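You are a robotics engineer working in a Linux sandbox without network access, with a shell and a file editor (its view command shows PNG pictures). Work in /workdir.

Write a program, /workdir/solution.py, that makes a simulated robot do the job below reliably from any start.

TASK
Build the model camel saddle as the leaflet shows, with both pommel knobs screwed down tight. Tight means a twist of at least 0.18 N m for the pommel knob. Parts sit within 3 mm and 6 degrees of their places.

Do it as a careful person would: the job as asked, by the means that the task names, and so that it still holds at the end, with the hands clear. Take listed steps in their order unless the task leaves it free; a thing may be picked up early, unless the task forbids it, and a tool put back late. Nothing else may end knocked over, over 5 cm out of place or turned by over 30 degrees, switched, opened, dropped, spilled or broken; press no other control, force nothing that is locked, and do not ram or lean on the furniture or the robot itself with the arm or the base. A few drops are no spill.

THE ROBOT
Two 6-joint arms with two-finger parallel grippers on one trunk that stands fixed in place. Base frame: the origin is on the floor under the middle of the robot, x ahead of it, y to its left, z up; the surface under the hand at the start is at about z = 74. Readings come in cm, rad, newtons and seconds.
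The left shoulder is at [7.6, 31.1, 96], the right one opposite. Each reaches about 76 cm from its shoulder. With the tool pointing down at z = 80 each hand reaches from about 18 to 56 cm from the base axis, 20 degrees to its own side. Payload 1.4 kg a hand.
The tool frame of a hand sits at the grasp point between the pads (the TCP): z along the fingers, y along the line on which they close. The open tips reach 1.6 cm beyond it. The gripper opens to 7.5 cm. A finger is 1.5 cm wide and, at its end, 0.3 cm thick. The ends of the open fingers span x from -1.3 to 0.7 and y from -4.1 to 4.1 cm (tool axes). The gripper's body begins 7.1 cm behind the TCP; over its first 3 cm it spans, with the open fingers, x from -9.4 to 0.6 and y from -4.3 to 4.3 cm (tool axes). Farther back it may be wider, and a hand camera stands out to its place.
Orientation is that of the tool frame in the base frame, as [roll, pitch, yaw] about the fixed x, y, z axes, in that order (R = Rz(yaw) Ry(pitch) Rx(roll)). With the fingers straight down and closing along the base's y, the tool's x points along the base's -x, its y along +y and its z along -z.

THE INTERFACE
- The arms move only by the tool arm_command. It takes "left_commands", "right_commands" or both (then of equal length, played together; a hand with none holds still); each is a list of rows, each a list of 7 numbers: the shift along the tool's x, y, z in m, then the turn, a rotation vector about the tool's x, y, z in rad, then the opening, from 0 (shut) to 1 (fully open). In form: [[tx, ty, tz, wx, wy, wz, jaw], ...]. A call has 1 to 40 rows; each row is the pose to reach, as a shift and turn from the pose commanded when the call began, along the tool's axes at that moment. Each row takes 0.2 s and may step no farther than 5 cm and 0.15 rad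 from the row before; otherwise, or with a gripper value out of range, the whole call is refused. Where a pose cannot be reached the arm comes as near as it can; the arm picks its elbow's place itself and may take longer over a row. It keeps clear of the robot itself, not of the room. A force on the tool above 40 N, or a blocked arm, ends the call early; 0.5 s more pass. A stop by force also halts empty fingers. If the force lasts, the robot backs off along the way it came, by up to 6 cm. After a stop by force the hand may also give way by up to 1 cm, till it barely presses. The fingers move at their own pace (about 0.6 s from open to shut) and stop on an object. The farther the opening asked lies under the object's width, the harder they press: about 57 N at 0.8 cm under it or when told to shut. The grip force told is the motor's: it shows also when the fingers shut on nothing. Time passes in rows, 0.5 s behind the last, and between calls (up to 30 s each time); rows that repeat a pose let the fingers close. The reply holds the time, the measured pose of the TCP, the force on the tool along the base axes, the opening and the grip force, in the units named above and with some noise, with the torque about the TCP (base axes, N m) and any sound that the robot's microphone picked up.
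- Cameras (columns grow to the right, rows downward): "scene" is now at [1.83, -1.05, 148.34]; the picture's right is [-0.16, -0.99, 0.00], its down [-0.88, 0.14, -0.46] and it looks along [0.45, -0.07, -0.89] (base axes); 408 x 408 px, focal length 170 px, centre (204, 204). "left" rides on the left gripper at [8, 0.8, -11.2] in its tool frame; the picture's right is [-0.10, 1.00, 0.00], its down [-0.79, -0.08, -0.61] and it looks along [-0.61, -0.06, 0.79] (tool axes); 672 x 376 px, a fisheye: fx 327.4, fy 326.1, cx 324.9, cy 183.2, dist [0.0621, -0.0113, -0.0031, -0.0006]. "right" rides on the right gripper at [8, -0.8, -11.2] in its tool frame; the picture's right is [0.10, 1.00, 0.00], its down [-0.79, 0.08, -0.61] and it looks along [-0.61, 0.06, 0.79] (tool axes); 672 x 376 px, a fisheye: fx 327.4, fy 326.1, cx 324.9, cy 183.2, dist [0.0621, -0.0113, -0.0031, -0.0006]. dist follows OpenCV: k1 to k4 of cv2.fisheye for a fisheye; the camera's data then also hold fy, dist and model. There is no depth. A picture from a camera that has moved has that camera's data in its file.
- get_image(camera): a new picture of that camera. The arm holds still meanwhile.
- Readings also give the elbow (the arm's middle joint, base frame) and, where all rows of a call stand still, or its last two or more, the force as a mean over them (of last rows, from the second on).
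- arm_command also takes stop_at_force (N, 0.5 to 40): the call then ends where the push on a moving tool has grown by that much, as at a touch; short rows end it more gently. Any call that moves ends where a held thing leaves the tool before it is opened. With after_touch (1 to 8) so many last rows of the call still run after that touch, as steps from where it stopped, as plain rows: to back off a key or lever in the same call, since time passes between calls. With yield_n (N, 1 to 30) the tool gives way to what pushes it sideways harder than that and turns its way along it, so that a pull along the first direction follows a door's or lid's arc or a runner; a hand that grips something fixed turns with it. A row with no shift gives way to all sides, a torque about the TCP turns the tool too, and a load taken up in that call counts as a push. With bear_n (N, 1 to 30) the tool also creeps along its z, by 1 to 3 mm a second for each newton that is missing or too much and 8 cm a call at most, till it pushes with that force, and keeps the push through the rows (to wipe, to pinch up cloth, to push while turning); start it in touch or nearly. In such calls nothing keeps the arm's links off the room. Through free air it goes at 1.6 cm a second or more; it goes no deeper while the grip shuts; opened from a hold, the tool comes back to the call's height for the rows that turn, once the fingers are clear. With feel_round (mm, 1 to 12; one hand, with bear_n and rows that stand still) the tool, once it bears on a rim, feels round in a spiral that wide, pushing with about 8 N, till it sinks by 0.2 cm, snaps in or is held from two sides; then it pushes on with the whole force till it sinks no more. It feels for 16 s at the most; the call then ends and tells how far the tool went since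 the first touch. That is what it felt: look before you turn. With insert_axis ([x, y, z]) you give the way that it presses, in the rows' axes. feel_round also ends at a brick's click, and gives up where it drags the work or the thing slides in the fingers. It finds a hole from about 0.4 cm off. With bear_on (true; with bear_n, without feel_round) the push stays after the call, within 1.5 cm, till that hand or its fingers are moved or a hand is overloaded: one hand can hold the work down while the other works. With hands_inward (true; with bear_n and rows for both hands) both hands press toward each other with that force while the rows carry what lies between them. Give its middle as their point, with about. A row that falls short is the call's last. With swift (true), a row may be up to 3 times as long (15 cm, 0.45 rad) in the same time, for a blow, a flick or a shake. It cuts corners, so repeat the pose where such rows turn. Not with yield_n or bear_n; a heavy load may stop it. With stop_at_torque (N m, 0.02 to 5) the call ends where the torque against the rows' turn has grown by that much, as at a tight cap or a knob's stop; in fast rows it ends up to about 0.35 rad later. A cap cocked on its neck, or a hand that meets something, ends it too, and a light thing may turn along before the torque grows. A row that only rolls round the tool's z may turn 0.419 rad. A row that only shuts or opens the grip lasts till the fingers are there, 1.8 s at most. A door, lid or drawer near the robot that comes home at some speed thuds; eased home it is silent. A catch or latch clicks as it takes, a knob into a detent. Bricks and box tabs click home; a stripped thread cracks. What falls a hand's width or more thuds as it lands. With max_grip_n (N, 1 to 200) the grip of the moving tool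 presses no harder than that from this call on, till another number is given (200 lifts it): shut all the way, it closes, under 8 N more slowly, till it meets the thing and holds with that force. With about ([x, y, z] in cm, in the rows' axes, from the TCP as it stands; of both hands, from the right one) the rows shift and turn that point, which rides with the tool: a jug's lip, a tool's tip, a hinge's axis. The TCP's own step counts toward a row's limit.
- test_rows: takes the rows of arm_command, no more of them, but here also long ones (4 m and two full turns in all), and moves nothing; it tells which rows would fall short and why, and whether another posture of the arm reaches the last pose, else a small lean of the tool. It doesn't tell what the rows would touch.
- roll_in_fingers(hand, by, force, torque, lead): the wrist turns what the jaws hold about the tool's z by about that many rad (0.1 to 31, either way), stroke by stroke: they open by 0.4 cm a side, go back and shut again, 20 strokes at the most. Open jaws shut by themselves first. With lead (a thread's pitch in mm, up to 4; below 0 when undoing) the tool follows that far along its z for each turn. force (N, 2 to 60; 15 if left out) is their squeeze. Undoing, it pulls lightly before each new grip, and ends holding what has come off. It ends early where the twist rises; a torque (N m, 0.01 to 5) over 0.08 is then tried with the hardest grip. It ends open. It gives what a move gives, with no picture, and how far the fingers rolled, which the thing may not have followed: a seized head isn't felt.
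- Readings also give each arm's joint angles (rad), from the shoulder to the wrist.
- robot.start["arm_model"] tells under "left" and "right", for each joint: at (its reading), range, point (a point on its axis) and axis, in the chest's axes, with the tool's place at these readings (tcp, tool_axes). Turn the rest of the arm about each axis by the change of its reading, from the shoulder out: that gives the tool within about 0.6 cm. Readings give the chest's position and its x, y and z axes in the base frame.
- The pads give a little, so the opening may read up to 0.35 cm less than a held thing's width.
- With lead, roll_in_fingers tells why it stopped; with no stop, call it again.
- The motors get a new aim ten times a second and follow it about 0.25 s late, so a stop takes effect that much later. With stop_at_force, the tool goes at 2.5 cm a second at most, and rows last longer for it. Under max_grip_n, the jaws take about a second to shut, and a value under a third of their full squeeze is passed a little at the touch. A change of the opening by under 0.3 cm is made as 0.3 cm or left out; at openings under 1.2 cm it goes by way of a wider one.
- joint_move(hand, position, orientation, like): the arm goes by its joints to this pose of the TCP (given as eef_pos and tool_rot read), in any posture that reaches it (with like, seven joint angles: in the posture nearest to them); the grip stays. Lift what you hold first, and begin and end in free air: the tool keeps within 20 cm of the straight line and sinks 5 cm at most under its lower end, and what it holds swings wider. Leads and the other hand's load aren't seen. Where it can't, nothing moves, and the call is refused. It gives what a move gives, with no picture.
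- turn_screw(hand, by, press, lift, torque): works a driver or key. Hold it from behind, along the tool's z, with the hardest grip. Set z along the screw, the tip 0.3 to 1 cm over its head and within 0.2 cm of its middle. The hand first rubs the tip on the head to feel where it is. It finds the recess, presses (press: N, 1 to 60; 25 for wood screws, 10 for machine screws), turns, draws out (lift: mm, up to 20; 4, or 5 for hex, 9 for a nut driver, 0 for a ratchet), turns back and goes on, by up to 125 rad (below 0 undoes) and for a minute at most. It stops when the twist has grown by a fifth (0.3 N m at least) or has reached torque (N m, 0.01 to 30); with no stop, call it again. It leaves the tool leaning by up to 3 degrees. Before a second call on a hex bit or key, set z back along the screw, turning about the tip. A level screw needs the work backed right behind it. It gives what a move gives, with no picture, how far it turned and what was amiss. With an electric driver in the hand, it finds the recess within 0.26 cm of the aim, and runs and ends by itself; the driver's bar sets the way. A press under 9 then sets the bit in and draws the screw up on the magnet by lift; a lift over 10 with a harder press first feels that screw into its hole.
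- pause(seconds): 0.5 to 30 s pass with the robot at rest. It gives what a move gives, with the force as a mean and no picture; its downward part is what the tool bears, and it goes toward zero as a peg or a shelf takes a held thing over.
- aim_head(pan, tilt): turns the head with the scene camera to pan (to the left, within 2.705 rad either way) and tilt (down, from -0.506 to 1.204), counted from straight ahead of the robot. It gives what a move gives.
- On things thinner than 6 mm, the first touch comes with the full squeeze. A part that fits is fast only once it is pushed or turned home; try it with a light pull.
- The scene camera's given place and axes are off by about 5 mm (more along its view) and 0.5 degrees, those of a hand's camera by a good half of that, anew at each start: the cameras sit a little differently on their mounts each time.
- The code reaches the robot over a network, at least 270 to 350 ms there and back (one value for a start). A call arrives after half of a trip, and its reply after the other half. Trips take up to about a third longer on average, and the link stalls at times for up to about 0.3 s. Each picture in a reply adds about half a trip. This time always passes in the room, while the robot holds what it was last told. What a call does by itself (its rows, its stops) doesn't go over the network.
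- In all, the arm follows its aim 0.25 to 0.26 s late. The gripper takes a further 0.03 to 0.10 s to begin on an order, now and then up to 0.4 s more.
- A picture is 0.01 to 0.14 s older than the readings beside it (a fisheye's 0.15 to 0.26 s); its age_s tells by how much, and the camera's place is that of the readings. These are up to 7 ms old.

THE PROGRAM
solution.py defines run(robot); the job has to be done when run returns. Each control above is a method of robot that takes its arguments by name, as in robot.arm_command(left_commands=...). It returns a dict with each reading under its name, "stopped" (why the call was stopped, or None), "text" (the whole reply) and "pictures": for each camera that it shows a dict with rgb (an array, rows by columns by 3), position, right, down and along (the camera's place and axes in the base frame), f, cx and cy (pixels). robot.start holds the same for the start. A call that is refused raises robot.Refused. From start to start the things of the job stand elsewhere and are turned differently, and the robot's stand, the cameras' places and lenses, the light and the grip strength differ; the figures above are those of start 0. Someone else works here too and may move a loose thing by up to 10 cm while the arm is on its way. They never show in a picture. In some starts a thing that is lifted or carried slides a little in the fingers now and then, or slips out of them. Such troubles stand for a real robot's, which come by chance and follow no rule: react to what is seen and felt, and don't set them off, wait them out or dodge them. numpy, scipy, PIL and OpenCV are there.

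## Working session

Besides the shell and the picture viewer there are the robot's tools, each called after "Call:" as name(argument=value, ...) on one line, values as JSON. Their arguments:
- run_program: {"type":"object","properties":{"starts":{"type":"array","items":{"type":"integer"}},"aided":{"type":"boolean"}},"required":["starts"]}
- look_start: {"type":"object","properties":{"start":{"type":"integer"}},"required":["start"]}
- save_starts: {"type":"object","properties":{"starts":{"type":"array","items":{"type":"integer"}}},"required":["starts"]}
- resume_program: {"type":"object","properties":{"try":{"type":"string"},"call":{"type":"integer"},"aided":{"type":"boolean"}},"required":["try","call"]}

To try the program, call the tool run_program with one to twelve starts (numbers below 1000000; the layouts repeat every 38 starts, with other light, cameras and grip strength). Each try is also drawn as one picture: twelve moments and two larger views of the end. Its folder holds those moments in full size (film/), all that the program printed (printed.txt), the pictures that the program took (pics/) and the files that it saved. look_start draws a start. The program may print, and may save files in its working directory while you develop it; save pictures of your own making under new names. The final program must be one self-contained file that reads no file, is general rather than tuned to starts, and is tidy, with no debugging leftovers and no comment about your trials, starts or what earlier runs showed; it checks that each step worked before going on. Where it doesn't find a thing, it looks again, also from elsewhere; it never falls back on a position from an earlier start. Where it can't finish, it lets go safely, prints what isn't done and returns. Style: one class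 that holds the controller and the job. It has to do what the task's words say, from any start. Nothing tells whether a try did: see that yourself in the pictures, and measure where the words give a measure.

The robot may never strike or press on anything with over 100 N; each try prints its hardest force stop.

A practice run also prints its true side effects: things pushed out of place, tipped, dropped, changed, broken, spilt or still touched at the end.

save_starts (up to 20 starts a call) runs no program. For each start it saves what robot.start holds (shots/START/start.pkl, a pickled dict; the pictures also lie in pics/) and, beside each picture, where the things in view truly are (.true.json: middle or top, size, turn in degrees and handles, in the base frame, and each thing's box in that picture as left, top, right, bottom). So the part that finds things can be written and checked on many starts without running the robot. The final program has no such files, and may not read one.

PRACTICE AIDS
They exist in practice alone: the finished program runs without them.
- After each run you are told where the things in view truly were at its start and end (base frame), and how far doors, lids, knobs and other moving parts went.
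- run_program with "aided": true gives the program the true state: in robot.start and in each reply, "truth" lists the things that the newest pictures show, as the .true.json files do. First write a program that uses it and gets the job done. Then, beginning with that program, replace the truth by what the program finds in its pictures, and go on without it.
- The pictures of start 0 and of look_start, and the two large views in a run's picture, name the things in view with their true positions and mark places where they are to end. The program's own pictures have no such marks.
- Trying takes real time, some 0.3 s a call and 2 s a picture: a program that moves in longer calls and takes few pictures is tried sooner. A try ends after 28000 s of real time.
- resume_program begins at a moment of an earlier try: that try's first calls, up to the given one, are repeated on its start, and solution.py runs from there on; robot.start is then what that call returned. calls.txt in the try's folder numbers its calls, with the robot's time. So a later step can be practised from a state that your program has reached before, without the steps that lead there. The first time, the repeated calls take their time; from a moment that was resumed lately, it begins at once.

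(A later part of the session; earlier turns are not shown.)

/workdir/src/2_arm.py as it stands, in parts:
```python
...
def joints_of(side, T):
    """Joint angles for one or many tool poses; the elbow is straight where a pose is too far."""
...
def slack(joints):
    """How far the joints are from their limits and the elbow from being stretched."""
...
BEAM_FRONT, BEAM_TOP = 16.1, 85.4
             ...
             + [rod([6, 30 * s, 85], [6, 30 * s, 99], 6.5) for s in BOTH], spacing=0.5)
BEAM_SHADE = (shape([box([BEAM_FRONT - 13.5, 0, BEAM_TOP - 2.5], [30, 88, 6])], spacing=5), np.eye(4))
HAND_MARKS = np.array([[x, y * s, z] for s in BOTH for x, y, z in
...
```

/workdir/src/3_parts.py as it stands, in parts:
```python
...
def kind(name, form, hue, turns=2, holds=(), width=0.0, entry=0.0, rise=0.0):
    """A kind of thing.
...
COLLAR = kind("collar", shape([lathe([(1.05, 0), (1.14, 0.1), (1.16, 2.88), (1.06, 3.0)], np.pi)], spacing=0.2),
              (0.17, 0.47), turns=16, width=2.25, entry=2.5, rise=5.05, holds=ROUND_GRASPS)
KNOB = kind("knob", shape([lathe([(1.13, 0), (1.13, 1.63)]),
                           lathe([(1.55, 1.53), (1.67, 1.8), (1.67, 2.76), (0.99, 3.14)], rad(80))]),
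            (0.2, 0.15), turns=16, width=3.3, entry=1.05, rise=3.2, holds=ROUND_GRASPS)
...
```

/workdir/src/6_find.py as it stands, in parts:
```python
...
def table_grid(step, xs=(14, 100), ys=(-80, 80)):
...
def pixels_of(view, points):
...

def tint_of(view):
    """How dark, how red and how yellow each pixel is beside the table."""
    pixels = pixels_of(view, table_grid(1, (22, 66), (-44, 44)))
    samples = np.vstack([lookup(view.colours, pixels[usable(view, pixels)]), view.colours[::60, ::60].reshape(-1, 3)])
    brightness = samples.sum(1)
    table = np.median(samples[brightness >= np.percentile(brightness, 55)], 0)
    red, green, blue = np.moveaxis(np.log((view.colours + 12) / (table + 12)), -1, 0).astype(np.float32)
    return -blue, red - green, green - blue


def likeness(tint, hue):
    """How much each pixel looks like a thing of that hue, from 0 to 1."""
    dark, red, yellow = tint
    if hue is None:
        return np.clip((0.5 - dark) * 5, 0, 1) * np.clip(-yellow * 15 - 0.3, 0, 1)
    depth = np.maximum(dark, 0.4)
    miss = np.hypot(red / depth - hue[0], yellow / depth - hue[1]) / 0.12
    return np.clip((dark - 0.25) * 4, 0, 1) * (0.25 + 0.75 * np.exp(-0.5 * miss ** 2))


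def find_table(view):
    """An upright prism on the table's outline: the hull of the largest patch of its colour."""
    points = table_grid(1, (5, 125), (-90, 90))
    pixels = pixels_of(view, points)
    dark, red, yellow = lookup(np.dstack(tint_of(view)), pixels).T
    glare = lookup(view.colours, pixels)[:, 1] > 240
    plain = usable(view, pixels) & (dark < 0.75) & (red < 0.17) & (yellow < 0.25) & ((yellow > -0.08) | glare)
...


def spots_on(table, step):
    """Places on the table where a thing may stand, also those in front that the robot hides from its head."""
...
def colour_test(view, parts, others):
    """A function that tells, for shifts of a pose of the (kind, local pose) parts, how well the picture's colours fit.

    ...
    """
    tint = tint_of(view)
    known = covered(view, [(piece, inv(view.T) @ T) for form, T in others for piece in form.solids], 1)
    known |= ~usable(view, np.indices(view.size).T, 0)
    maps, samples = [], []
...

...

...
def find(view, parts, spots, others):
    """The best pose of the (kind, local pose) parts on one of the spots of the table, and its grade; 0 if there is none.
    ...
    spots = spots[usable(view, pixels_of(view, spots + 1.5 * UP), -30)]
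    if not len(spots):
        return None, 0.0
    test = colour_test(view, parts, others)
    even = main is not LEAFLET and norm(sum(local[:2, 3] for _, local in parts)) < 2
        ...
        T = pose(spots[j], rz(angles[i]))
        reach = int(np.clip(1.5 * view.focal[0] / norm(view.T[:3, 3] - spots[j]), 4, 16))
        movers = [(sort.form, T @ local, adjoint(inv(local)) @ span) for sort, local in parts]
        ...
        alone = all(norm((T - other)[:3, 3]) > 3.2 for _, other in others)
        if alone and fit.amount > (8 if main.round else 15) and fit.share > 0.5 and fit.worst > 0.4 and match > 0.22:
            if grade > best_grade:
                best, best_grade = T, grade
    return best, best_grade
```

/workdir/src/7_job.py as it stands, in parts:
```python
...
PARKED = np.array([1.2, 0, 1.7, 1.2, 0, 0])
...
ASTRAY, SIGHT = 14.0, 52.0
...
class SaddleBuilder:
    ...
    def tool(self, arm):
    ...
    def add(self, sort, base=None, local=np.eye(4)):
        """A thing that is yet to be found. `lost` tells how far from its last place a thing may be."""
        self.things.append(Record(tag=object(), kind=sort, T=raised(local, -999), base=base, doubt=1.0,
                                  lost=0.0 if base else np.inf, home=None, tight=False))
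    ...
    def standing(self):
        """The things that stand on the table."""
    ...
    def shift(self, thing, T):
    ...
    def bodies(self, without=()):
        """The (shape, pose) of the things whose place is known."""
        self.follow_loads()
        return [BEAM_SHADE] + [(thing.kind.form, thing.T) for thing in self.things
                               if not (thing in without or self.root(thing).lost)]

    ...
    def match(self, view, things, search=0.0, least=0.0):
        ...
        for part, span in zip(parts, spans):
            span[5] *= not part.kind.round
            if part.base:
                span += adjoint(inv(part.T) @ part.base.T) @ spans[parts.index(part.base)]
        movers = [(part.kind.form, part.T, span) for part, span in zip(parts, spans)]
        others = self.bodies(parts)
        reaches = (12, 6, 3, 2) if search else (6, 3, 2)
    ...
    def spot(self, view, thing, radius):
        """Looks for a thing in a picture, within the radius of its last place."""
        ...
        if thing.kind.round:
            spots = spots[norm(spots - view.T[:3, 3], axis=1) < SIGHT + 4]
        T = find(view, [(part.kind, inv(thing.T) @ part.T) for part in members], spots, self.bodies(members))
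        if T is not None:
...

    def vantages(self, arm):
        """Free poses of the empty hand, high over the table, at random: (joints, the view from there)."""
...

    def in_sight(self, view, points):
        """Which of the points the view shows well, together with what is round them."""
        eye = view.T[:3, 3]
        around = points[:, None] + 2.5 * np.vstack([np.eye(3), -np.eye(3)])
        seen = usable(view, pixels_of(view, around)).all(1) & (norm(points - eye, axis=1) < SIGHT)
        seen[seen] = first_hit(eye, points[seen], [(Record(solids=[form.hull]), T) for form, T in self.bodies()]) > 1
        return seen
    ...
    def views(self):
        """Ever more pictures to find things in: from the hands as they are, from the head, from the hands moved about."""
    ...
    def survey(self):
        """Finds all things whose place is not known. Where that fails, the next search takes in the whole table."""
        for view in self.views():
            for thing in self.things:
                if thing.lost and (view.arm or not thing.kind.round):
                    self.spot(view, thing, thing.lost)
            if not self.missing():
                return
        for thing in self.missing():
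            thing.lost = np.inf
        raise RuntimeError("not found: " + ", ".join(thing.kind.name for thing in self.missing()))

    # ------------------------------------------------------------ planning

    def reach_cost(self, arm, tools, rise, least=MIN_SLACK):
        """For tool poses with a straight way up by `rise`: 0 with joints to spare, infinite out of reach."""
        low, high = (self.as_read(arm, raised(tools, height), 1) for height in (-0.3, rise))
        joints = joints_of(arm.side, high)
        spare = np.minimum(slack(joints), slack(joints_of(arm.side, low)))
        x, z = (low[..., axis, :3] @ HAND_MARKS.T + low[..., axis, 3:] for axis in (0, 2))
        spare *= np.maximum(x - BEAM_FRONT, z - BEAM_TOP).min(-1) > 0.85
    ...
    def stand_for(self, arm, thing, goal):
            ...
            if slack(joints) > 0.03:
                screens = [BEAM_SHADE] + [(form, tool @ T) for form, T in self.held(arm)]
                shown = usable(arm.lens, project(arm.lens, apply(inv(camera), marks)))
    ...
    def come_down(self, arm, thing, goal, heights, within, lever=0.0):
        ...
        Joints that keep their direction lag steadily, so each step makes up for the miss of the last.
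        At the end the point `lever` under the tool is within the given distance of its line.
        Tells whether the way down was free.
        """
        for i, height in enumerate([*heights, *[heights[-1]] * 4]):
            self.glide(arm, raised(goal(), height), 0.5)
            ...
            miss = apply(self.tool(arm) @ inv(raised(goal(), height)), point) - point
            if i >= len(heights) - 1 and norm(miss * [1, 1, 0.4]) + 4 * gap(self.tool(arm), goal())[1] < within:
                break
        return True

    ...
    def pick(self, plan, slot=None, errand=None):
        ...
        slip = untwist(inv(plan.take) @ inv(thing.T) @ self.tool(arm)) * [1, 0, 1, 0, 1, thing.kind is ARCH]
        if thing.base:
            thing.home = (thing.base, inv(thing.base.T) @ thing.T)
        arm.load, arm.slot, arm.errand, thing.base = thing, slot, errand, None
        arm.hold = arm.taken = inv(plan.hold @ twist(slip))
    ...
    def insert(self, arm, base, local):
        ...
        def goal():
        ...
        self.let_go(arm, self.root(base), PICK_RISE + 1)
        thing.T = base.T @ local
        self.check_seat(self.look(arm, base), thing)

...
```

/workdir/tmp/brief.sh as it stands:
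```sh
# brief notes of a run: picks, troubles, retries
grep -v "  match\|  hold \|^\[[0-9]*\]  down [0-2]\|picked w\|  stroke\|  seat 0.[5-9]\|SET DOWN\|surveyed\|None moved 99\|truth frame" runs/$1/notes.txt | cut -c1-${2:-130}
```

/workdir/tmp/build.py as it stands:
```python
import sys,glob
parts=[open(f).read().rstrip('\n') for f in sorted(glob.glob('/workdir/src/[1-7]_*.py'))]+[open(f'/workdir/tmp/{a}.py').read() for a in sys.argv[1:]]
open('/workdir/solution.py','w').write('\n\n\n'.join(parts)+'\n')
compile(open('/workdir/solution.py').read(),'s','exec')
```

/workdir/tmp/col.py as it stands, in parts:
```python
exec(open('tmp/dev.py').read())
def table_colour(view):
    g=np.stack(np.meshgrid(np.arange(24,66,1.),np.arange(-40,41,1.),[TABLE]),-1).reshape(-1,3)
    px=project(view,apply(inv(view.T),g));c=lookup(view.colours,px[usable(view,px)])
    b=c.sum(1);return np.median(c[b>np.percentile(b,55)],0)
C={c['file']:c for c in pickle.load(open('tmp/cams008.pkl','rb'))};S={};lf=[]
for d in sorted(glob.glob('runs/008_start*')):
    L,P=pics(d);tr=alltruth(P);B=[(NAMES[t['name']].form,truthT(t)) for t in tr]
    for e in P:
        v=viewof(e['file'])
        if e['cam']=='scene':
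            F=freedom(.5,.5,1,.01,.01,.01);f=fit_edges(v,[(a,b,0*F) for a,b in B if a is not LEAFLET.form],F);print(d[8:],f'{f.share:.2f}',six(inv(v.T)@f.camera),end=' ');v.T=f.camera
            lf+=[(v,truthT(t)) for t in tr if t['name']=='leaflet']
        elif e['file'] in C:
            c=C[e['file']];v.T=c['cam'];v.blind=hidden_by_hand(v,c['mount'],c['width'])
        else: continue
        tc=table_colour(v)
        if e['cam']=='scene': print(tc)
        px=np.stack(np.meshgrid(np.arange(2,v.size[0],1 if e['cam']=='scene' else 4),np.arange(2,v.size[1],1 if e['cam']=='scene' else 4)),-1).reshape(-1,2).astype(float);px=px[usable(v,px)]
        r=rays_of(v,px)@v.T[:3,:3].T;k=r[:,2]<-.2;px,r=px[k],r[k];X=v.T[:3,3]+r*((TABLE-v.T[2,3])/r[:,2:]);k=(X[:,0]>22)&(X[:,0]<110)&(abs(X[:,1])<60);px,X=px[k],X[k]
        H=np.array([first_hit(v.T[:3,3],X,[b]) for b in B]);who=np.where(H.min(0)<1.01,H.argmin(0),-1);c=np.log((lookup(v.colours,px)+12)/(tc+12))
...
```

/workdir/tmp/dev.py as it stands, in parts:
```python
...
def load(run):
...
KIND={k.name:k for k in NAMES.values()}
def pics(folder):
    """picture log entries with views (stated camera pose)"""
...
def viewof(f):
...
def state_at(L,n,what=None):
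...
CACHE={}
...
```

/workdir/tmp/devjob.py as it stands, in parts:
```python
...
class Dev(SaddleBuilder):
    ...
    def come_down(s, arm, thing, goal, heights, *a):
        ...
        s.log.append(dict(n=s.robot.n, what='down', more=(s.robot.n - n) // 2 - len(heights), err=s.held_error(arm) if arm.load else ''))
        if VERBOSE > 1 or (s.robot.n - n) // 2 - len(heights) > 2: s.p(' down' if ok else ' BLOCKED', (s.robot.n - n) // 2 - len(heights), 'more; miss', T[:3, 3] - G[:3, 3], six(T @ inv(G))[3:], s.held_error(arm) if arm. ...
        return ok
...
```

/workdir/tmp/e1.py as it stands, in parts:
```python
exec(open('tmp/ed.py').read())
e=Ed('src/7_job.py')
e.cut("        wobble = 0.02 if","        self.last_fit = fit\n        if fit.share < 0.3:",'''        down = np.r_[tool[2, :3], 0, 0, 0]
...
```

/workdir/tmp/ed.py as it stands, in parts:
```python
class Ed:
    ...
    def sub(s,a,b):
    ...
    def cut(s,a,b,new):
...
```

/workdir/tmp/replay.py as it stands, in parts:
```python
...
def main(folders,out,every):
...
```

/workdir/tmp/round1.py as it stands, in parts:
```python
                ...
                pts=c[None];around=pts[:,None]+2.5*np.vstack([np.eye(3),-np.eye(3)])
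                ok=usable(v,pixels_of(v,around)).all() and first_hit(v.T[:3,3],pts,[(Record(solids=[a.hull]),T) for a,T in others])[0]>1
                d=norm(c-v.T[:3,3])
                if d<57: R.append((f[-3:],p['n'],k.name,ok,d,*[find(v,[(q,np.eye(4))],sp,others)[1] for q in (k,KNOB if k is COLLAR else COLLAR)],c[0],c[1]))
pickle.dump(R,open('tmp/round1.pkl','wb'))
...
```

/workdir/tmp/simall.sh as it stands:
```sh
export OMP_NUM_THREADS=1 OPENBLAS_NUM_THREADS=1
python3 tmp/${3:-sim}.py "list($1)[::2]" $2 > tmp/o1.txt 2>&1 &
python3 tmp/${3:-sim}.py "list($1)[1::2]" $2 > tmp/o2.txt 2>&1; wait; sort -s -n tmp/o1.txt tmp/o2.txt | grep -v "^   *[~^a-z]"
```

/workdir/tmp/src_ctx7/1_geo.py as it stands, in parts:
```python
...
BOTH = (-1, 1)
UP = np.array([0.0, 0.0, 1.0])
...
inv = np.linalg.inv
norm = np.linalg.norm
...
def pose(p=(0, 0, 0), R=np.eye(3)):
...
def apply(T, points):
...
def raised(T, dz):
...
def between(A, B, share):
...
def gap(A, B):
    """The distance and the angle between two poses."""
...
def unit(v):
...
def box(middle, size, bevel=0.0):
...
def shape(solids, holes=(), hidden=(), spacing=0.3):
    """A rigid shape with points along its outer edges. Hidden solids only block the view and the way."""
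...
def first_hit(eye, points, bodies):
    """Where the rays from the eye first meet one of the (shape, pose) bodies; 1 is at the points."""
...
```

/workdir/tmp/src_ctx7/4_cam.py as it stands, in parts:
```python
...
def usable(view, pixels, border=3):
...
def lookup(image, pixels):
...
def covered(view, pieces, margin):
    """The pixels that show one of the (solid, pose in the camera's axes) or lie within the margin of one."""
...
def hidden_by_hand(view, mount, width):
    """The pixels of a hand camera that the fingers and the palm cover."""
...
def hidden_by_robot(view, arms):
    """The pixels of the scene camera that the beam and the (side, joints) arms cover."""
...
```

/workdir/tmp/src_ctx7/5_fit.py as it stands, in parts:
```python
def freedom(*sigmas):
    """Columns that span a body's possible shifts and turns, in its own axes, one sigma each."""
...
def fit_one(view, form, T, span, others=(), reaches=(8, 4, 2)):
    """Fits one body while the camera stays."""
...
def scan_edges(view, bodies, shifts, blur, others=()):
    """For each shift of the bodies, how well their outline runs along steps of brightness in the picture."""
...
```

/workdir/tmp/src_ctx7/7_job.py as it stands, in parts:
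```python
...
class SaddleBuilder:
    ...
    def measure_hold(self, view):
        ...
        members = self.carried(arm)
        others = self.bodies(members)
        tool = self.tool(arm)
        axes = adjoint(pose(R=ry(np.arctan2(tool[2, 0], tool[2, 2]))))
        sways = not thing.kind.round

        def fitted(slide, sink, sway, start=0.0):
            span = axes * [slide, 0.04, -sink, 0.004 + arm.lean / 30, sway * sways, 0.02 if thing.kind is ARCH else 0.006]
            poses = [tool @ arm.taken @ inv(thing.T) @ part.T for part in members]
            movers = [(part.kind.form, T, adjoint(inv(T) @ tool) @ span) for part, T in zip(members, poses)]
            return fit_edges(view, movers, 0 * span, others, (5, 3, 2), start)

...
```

View /workdir/pics/a.png

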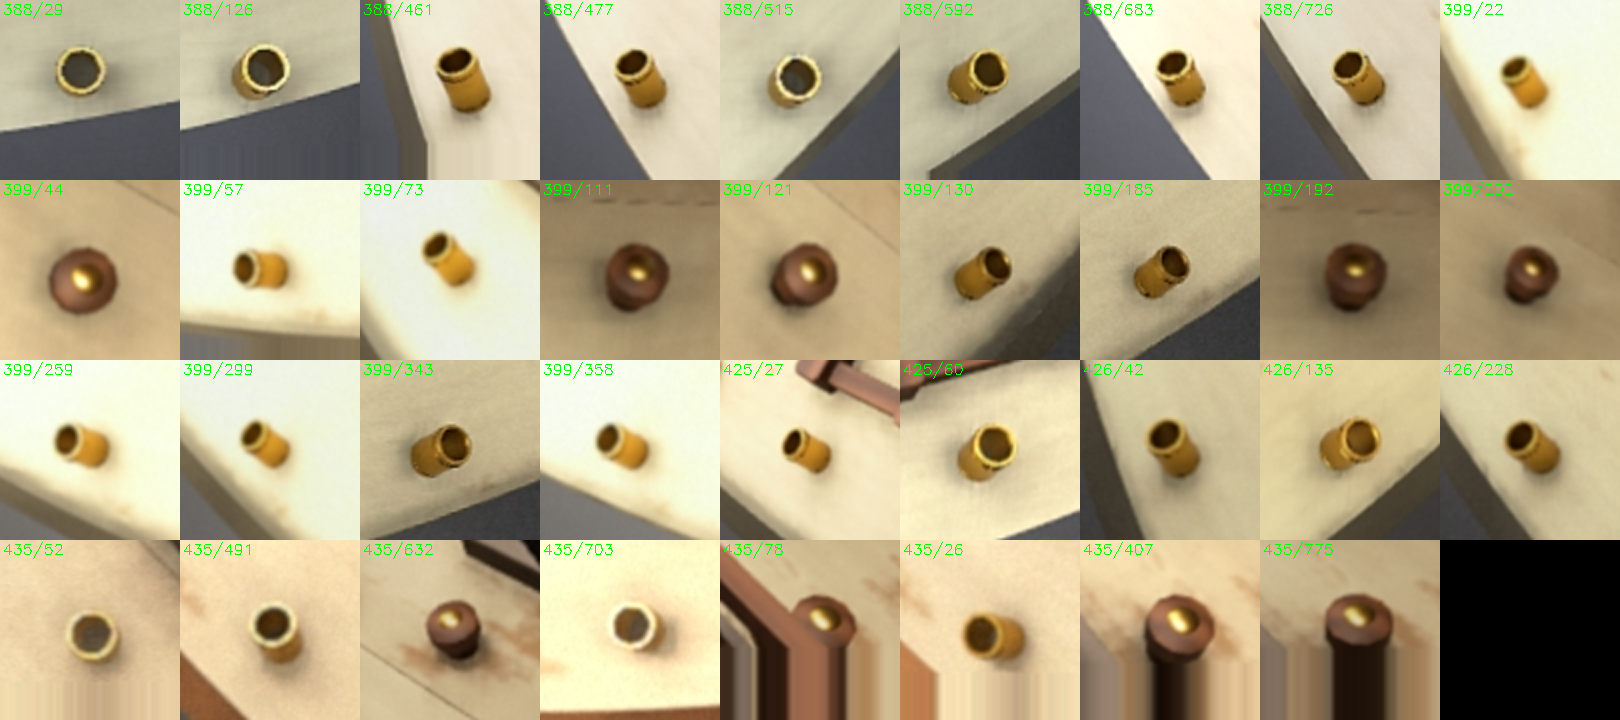

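```bash
cd /workdir && cat > tmp/round3.py <<'E'
exec(open('tmp/dev.py').read())
R=pickle.load(open('tmp/round1.pkl','rb'))
M=[r for r in R if r[3] and r[4]<52 and not r[5]][::2]
for r in M:
    f=glob.glob('runs/02[89]_start'+r[0])[0];L,P=CACHE.get(f) or CACHE.setdefault(f,pics(f))
    sv=viewof([p for p in P if p['cam']=='scene'][0]['file']);sv.blind=hidden_by_robot(sv,[(s,PARKED*[s,1,1,1,1,1]) for s in BOTH]);table=find_table(sv)
    p=[p for p in P if p['n']==r[1]][0];s=state_at(L,r[1],'match');v=viewof(p['file']);v.T=s['cam'];A=s['arms'][p['cam']=='right'];v.blind=hidden_by_hand(v,A['mount'],A['width']);v.table=table
    others=[BEAM_SHADE]+[(KIND[t['kind']].form,t['T']) for t in s['things'] if not KIND[t['kind']].round and not t['lost']]
    c=np.array([r[7],r[8],74]);sp=spots_on(table,.8);k=KIND[r[2]]
    g=table_grid(.4);g=g[norm(g-c,axis=1)<2.5];a,b=colour_test(v,[(k,np.eye(4))],others)(np.eye(4),g);j=(a-b).argmax()
    fit=fit_one(v,k.form,pose(g[j]),freedom(1,1,0,0,0,0),others,(12,8,3,2))
    print(r[:3],f'spot {norm(sp-c,axis=1).min():.1f} in {a[j]:.2f} out {b[j]:.2f} fit {fit.share:.2f} {fit.worst:.2f} n{fit.amount:.0f}', (fit.poses[0][:3,3]-c)[:2])
E
python3 tmp/round3.py
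```

```text
('388', 29, 'collar') spot 0.3 in 0.20 out 0.16 fit 0.05 0.04 n19 [2.67 0.39]
('388', 126, 'collar') spot 0.3 in 0.20 out 0.20 fit 0.24 0.06 n7 [-0.27 -1.91]
('388', 461, 'collar') spot 0.3 in 0.30 out 0.12 fit 0.87 0.85 n18 [0.88 0.21]
('388', 477, 'collar') spot 0.3 in 0.20 out 0.20 fit 0.23 0.16 n9 [-0.27 -2.03]
('388', 515, 'collar') spot 0.3 in 0.20 out 0.15 fit 0.30 0.18 n16 [0.93 0.93]
('388', 592, 'collar') spot 0.3 in 0.20 out 0.14 fit 0.74 0.69 n17 [0.93 0.42]
('388', 683, 'collar') spot 0.3 in 0.20 out 0.20 fit 0.32 0.15 n4 [-1.44 -2.43]
('388', 726, 'collar') spot 0.3 in 0.20 out 0.20 fit 0.16 0.02 n8 [-1.15 -2.19]
('399', 22, 'collar') spot 0.1 in 0.20 out 0.20 fit 0.11 0.07 n15 [-0.28 -2.51]
('399', 44, 'knob') spot 0.1 in 0.62 out 0.43 fit 0.09 0.04 n27 [-0.84  2.55]
('399', 57, 'collar') spot 0.1 in 0.20 out 0.15 fit 0.09 0.04 n18 [ 1.29 -1.04]
('399', 73, 'collar') spot 0.3 in 0.19 out 0.15 fit 0.79 0.75 n21 [0.39 0.65]
('399', 111, 'knob') spot 0.1 in 0.84 out 0.71 fit 0.86 0.83 n30 [-0.75 -0.09]
('399', 121, 'knob') spot 0.1 in 0.79 out 0.59 fit 0.90 0.87 n30 [-0.87  0.21]
('399', 130, 'collar') spot 0.1 in 0.20 out 0.14 fit 0.05 0.01 n20 [ 1.63 -0.55]
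('399', 185, 'collar') spot 0.1 in 0.20 out 0.15 fit 0.32 0.24 n16 [ 0.38 -2.04]
('399', 192, 'knob') spot 0.1 in 0.87 out 0.67 fit 0.87 0.85 n30 [-0.77 -0.1 ]
('399', 202, 'knob') spot 0.1 in 0.95 out 0.90 fit 0.17 0.13 n25 [ 1.59 -1.15]
('399', 259, 'collar') spot 0.1 in 0.20 out 0.15 fit 0.08 0.06 n18 [1.46 1.03]
('399', 299, 'collar') spot 0.1 in 0.20 out 0.14 fit 0.77 0.74 n15 [0.06 0.61]
('399', 343, 'collar') spot 0.1 in 0.20 out 0.16 fit 0.15 0.12 n21 [1.68 0.76]
('399', 358, 'collar') spot 0.1 in 0.20 out 0.14 fit 0.06 0.03 n20 [1.52 0.61]
('425', 27, 'collar') spot 0.4 in 0.20 out 0.15 fit 0.90 0.89 n17 [-0.19  0.17]
('425', 60, 'collar') spot 0.4 in 0.19 out 0.15 fit 0.33 0.25 n22 [ 0.55 -1.28]
('426', 42, 'collar') spot 0.3 in 0.20 out 0.15 fit 0.07 0.06 n21 [1.81 0.19]
('426', 135, 'collar') spot 0.3 in 0.20 out 0.13 fit 0.78 0.72 n17 [0.27 0.02]
('426', 228, 'collar') spot 0.3 in 0.20 out 0.20 fit 0.19 0.15 n16 [-0.47 -2.1 ]
('435', 52, 'collar') spot 0.1 in 0.33 out 0.01 fit 0.48 0.38 n21 [-0.16 -0.67]
('435', 491, 'collar') spot 0.2 in 0.37 out 0.01 fit 0.48 0.44 n22 [-0.03 -0.61]
('435', 632, 'knob') spot 0.2 in 0.65 out 0.11 fit 0.90 0.86 n26 [ 0.   -0.57]
('435', 703, 'collar') spot 0.2 in 0.24 out 0.00 fit 0.47 0.39 n21 [-0.11 -0.62]
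```

```bash
cd /workdir && python3 - <<'E'
exec(open('tmp/ed.py').read())
f=Ed('src/6_find.py')
f.cut('def tint_of','def likeness','''def table_colour(view):
    pixels = pixels_of(view, table_grid(1, (22, 66), (-44, 44)))
    samples = np.vstack([lookup(view.colours, pixels[usable(view, pixels)]), view.colours[::60, ::60].reshape(-1, 3)])
    brightness = samples.sum(1)
    return np.median(samples[brightness >= np.percentile(brightness, 55)], 0)


def surroundings(view):
    """The picture without its small dark things."""
    return cv2.morphologyEx(cv2.GaussianBlur(view.colours, (0, 0), 2), cv2.MORPH_CLOSE, np.ones((71, 71), np.uint8))


def tint_of(view, ground):
    """How dark, how red and how yellow each pixel is beside the colour of the ground."""
    red, green, blue = np.moveaxis(np.log((view.colours + 12) / (ground + 12)), -1, 0).astype(np.float32)
    return -blue, red - green, green - blue


''')
f.sub("np.dstack(tint_of(view))","np.dstack(tint_of(view, table_colour(view)))")
f.sub('''    tint = tint_of(view)
    known = covered(view, [(piece, inv(view.T) @ T) for form, T in others for piece in form.solids], 1)
''','''    tint = tint_of(view, surroundings(view) if parts[0][0].round else table_colour(view))
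    known = covered(view, [(piece, inv(view.T) @ T) for form, T in others if form is not BEAM_SHADE
                           for piece in form.solids], 1)
''')
f.sub('''    if not len(spots):
        return None, 0.0
''','''    spots = spots[first_hit(view.T[:3, 3], spots + [4, 0, 1.5], [(BEAM_SHADE, np.eye(4))]) > 1]
    if not len(spots):
        return None, 0.0
''')
f.sub('''        if alone and fit.amount > (8 if main.round else 15) and fit.share > 0.5 and fit.worst > 0.4 and match > 0.22:
            if grade > best_grade:
                best, best_grade = T, grade
''','''        whole = usable(view, pixels_of(view, apply(T, main.form.hull.corners))).all()
        enough = whole and fit.amount > 10 if main.round else fit.amount > 15
        if alone and enough and fit.share > 0.5 and fit.worst > 0.4 and match > 0.22 and grade > best_grade:
            best, best_grade = T, grade
''')
Ed('src/2_arm.py').sub("BEAM_SHADE = (shape([box([BEAM_FRONT - 13.5, 0, BEAM_TOP - 2.5], [30, 88, 6])], spacing=5), np.eye(4))","BEAM_SHADE = shape([box([BEAM_FRONT - 13.5, 0, BEAM_TOP - 2.5], [30, 88, 6])], spacing=5)")
e=Ed('src/7_job.py')
e.sub('''        return [BEAM_SHADE] + [(thing.kind.form, thing.T) for thing in self.things
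                               if not''','''        return [(BEAM_SHADE, np.eye(4))] + [(thing.kind.form, thing.T) for thing in self.things
                                            if not''')
e.sub("screens = [BEAM_SHADE] +","screens = [(BEAM_SHADE, np.eye(4))] +")
e.cut('''        T = find(view, [(part.kind''','''    def vantages''','''        others = self.bodies(members)
        T, grade = find(view, [(part.kind, inv(thing.T) @ part.T) for part in members], spots, others)
        if grade and thing.kind.round:
            rival = KNOB if thing.kind is COLLAR else COLLAR
            grade -= find(view, [(rival, np.eye(4))], spots[norm(spots - T[:3, 3], axis=1) < 2], others)[1]
        if grade > 0.1:
            self.shift(thing, T)
            thing.lost, thing.doubt = 0.0, 1.0

''')
e.sub('''        """Which of the points the view shows well, together with what is round them."""''','''        """Which of the points the view shows well and from aslant, together with what is round them."""''')
e.sub('''        seen[seen] = first_hit''','''        seen &= unit(eye - points)[:, 2] < 0.94
        seen[seen] = first_hit''')
E
sed -i 's/others=\[BEAM_SHADE\]/others=[(BEAM_SHADE,np.eye(4))]/; s/ok=usable(v,pixels_of(v,around)).all() and/ok=unit(v.T[:3,3]-c)[2]<.94 and usable(v,pixels_of(v,around)).all() and/' tmp/round1.py tmp/round3.py; python3 tmp/round1.py "02[89]_*"; sed -i 's/not r\[5\]\]\[::2\]/not r[5]]/' tmp/round3.py; python3 tmp/round3.py
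```

```text
collar 483 in sight 104 missed [('425', 24, 48, 21, 24), ('435', 491, 35, 22, 45)]
  rival found 0 rival wins []
  own [1.31 1.51 1.98 2.15] rival [0. 0. 0.]
knob 487 in sight 172 missed [('426', 76, 38, 58, -32), ('435', 439, 44, 40, -7), ('435', 546, 49, 40, -7), ('435', 632, 43, 40, -7), ('436', 33, 47, 68, 3)]
  rival found 31 rival wins [('425', 48, False, 49, 0.0, 1.3)]
  own [1.79 2.07 2.22 2.34] rival [1.28 1.39 1.46]
('425', 24, 'collar') spot 0.4 in 0.63 out 0.00 fit 0.89 0.86 n9 [-0.34  0.11]
('426', 76, 'knob') spot 0.2 in 0.58 out 0.05 fit 0.87 0.81 n25 [0.55 0.01]
('435', 439, 'knob') spot 0.2 in 0.65 out 0.07 fit 0.90 0.89 n25 [ 0.08 -0.58]
('435', 491, 'collar') spot 0.2 in 0.37 out 0.01 fit 0.48 0.44 n22 [-0.03 -0.6 ]
('435', 546, 'knob') spot 0.2 in 0.71 out 0.11 fit 0.42 0.37 n24 [-0.41 -1.38]
('435', 632, 'knob') spot 0.2 in 0.64 out 0.08 fit 0.90 0.86 n26 [ 0.01 -0.57]
('436', 33, 'knob') spot 0.3 in 0.36 out 0.19 fit 0.30 0.27 n28 [-2.42 -0.95]
```

```bash
cd /workdir && python3 - <<'E'
exec(open('tmp/ed.py').read())
f=Ed('src/6_find.py')
f.sub('''        whole = usable(view, pixels_of(view, apply(T, main.form.hull.corners))).all()
        enough = whole and fit.amount > 10 if main.round else fit.amount > 15
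''','''        enough = fit.amount > (8 if main.round else 15)
''')
f.sub("int(np.clip(1.5 * view.focal[0]","int(np.clip((0.7 if main.round else 1.5) * view.focal[0]")
e=Ed('src/7_job.py')
e.sub('''            spots = spots[norm(spots - view.T[:3, 3], axis=1) < SIGHT + 4]
''','''            spots = spots[self.in_picture(view, spots + 1.5 * UP, 1.7, SIGHT + 4)]
''')
e.sub('''            grade -= find(view, [(rival, np.eye(4))], spots[norm(spots - T[:3, 3], axis=1) < 2], others)[1]''',
'''            nearby = table_grid(0.5, *(T[:2, 3:] + [-1.5, 1.6]))
            grade -= find(view, [(rival, np.eye(4))], nearby, others)[1]''')
e.cut('    def in_sight','''        seen[seen] = first_hit''','''    def in_sight(self, view, points):
        """Which of the points the view shows well and from aslant, together with what is round them."""
        eye = view.T[:3, 3]
        seen = in_picture(view, points, 2.8, SIGHT) & (unit(eye - points)[:, 2] < 0.94)
''')
e.sub("self.in_picture(","in_picture(")
f.sub('''def table_colour''','''def in_picture(view, points, margin, distance):
    """Which of the points lie within the distance and show in the picture, with a margin in cm round them."""
    around = points[:, None] + margin * np.vstack([np.eye(3), -np.eye(3)])
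    return usable(view, pixels_of(view, around)).all(1) & (norm(points - view.T[:3, 3], axis=1) < distance)


def table_colour''')
e.cut('''        """Finds all things whose place''','''    # ------------------------------------------------------------ planning''','''        """Finds all things whose place is not known.

        Where that fails, the next search takes in the whole table and also makes sure of the small things found so far.
        """
        for view in self.views():
            for thing in self.things:
                if thing.lost and (view.arm or not thing.kind.round):
                    self.spot(view, thing, thing.lost)
            if not self.missing():
                return
        missing = self.missing()
        if any(np.isinf(thing.lost) and thing.kind.round for thing in missing):
            for thing in self.standing():
                thing.lost = 3.0 * thing.kind.round
        for thing in missing:
            thing.lost = np.inf
        raise RuntimeError("not found: " + ", ".join(thing.kind.name for thing in missing))

''')
E
sed -i 's/if d<57: R.append/if in_picture(v,pts,1.7,56)[0]: R.append/' tmp/round1.py; python3 tmp/round1.py "02[89]_*"; grep -n "^ *48[6-9]\|^ *490" runs/029_start425/calls.txt | cut -c1-400; python3 - <<'E'
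exec(open('/workdir/tmp/dev.py').read())
L=load('029_start425')
for e in L:
    if e['what']=='send' and 482<e['n']<493: print(e['n'],joints_of(-1,e['goal']),e['goal'][:3,3],slack(joints_of(-1,e['goal'])).round(2))
E
```

```text
collar 147 in sight 104 missed [('435', 491, 35, 22, 45)]
  rival found 1 rival wins []
  own [1.32 1.54 2.01 2.16] rival [0.61 1.1  1.22]
knob 219 in sight 172 missed [('425', 82, 43, 70, -5), ('426', 143, 38, 52, -43), ('426', 181, 35, 52, -43), ('426', 203, 34, 52, -43), ('426', 267, 37, 52, -43), ('426', 303, 35, 58, -32), ('427', 24, 39, 45, 4), ('435', 22, 41, 40, -7), ('435', 439, 44, 40, -7), ('435', 459, 37, 60, -11), ('435', 462, 41, 40, -7), ('435', 546, 49, 40, -7), ('435', 581, 35, 40, -7), ('435', 588, 35, 40, -7), ('435', 613, 39, 60, -11), ('435', 632, 43, 40, -7), ('435', 635, 39, 60, -11), ('435', 644, 36, 40, -7), ('435', 683, 39, 40, -7), ('435', 689, 39, 60, -11), ('435', 739, 42, 40, -7), ('435', 759, 35, 40, -7), ('435', 759, 48, 60, -11), ('436', 33, 47, 68, 3)]
  rival found 53 rival wins []
  own [1.72 2.06 2.24 2.35] rival [1.28 1.39 1.45]
486:486 887.7 s arm_command
487:487 889.5 s arm_command
488:488 891.0 s arm_command
489:489 895.8 s arm_command
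490:490 897.7 s pause
483 [ 1.08  0.56  1.3   1.25 -0.01  1.58] [29.75  4.87 93.05] 0.29
484 [ 1.08  0.64  1.18  1.3  -0.01  1.19] [29.72  4.9  92.95] 0.24
485 [ 1.05  0.72  1.05  1.35 -0.01  0.81] [29.71  4.88 92.92] 0.19
486 [ 1.03  0.76  0.98  1.38 -0.01  0.56] [29.72  4.86 92.97] 0.15
487 [ 1.03  0.75  0.97  1.4  -0.02  0.57] [29.82  4.59 93.71] 0.13
488 [ 1.03  0.74  0.97  1.4  -0.02  0.57] [29.88  4.51 93.86] 0.13
491 [ 1.07  0.47  1.31  1.32 -0.01  2.05] [29.82  5.08 96.4 ] 0.01
492 [ 1.07  0.47  1.2   1.43 -0.01  2.06] [29.83  4.89 98.97] 0.0
```

```bash
cd /workdir && python3 - <<'E'
exec(open('tmp/ed.py').read())
f=Ed('src/6_find.py')
f.sub('''        reach = int(np.clip((0.7 if''','''        if main.round:
            shifts = table_grid(0.2, (-1.4, 1.5), (-1.4, 1.5)) * [1, 1, 0]
            T = pose(shifts[scan_edges(view, [(main.form, T)], shifts, 1.0, others).argmax()]) @ T
        reach = int(np.clip((0.4 if''')
e=Ed('src/7_job.py')
e.sub('''            if i >= len(heights) - 1 and norm(miss * [1, 1, 0.4]) + 4 * gap(self.tool(arm), goal())[1] < within:
                break
''','''            more = i + 1 - len(heights)
            if more >= 0 and norm(miss * [1, 1, 0.4]) + 4 * gap(self.tool(arm), goal())[1] < within + 0.02 * more:
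                break
''').sub("*[heights[-1]] * 4]","*[heights[-1]] * 6]")
e.sub('''        At the end the point `lever` under the tool is within the given distance of its line.''','''        At the end the point `lever` under the tool is within about the given distance of its line.''')
e.sub("T=raised(local, -999), base=base, doubt=1.0,","T=raised(local, -999), base=base, local=local, doubt=1.0,")
e.sub('''            span[5] *= not part.kind.round
            if part.base:
''','''            span[5] *= not part.kind.round
            if part.base and not part.kind.round:
                part.T = between(part.T, part.base.T @ part.local, 0.4)
            if part.base:
''')
e.sub('''        if thing.base:
            thing.home = (thing.base, inv(thing.base.T) @ thing.T)
''','''        thing.home = thing.base or thing.home
''')
e.sub('''        thing.T = base.T @ local
        self.check_seat''','''        thing.T, thing.local = base.T @ local, local
        self.check_seat''')
E
grep -n "home" src/7_job.py tmp/devjob.py tmp/sim.py; python3 tmp/round1.py "02[89]_*"
```

```text
src/7_job.py:146:                                  lost=0.0 if base else np.inf, home=None, tight=False))
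src/7_job.py:631:        thing.home = thing.base or thing.home
src/7_job.py:658:        thing.doubt, thing.home = 0.6, None
src/7_job.py:749:        if thing.home and arm.errand is None:
src/7_job.py:750:            rack, local = thing.home
src/7_job.py:1046:            if thing.home:
src/7_job.py:1047:                thing.base, thing.T = thing.home[0], thing.home[0].T @ thing.home[1]
collar 147 in sight 104 missed [('435', 491, 35, 22, 45)]
  rival found 1 rival wins []
  own [1.31 1.55 2.01 2.17] rival [0.65 1.17 1.3 ]
knob 219 in sight 172 missed []
  rival found 74 rival wins []
  own [1.49 2.01 2.2  2.34] rival [1.28 1.36 1.45]
```

```bash
cd /workdir && python3 - <<'E'
exec(open('tmp/ed.py').read())
e=Ed('src/7_job.py')
e.sub("        thing.T, thing.local = base.T @ local, local\n","        thing.T, thing.local, thing.home = base.T @ local, local, None\n")
e.sub("            rack, local = thing.home\n","            rack, local = thing.home, thing.local\n")
e.sub("thing.home[0], thing.home[0].T @ thing.home[1]","thing.home, thing.home.T @ thing.local")
d=Ed('tmp/devjob.py')
d.sub("- len(heights) > 2: s.p(' down'","- len(heights) > 4: s.p(' down'")
E
sed -i 's/down \[0-2\]/down [0-4]/' tmp/brief.sh; bash tmp/simall.sh "[8,17]" 1; python3 tmp/build.py devjob v2 && python3 -c "import solution"
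```

```text
 8 ok 26s >Fl0(34,3,60) Lr0 Lr0 Al0 Al15 Sr10 Cl0 Cr0c3.6 VIEW0 Kr0s4.1 >Kr-20(24,-12,67) Kl0s4.0
17 ok 24s >Fl0(29,15,90) Lr0 Lr20 Al0 Al0 Sl10 Cl0 Cl0 VIEW0 Kl0s4.0 >Kr30(44,4,0) Kl0s4.1
```

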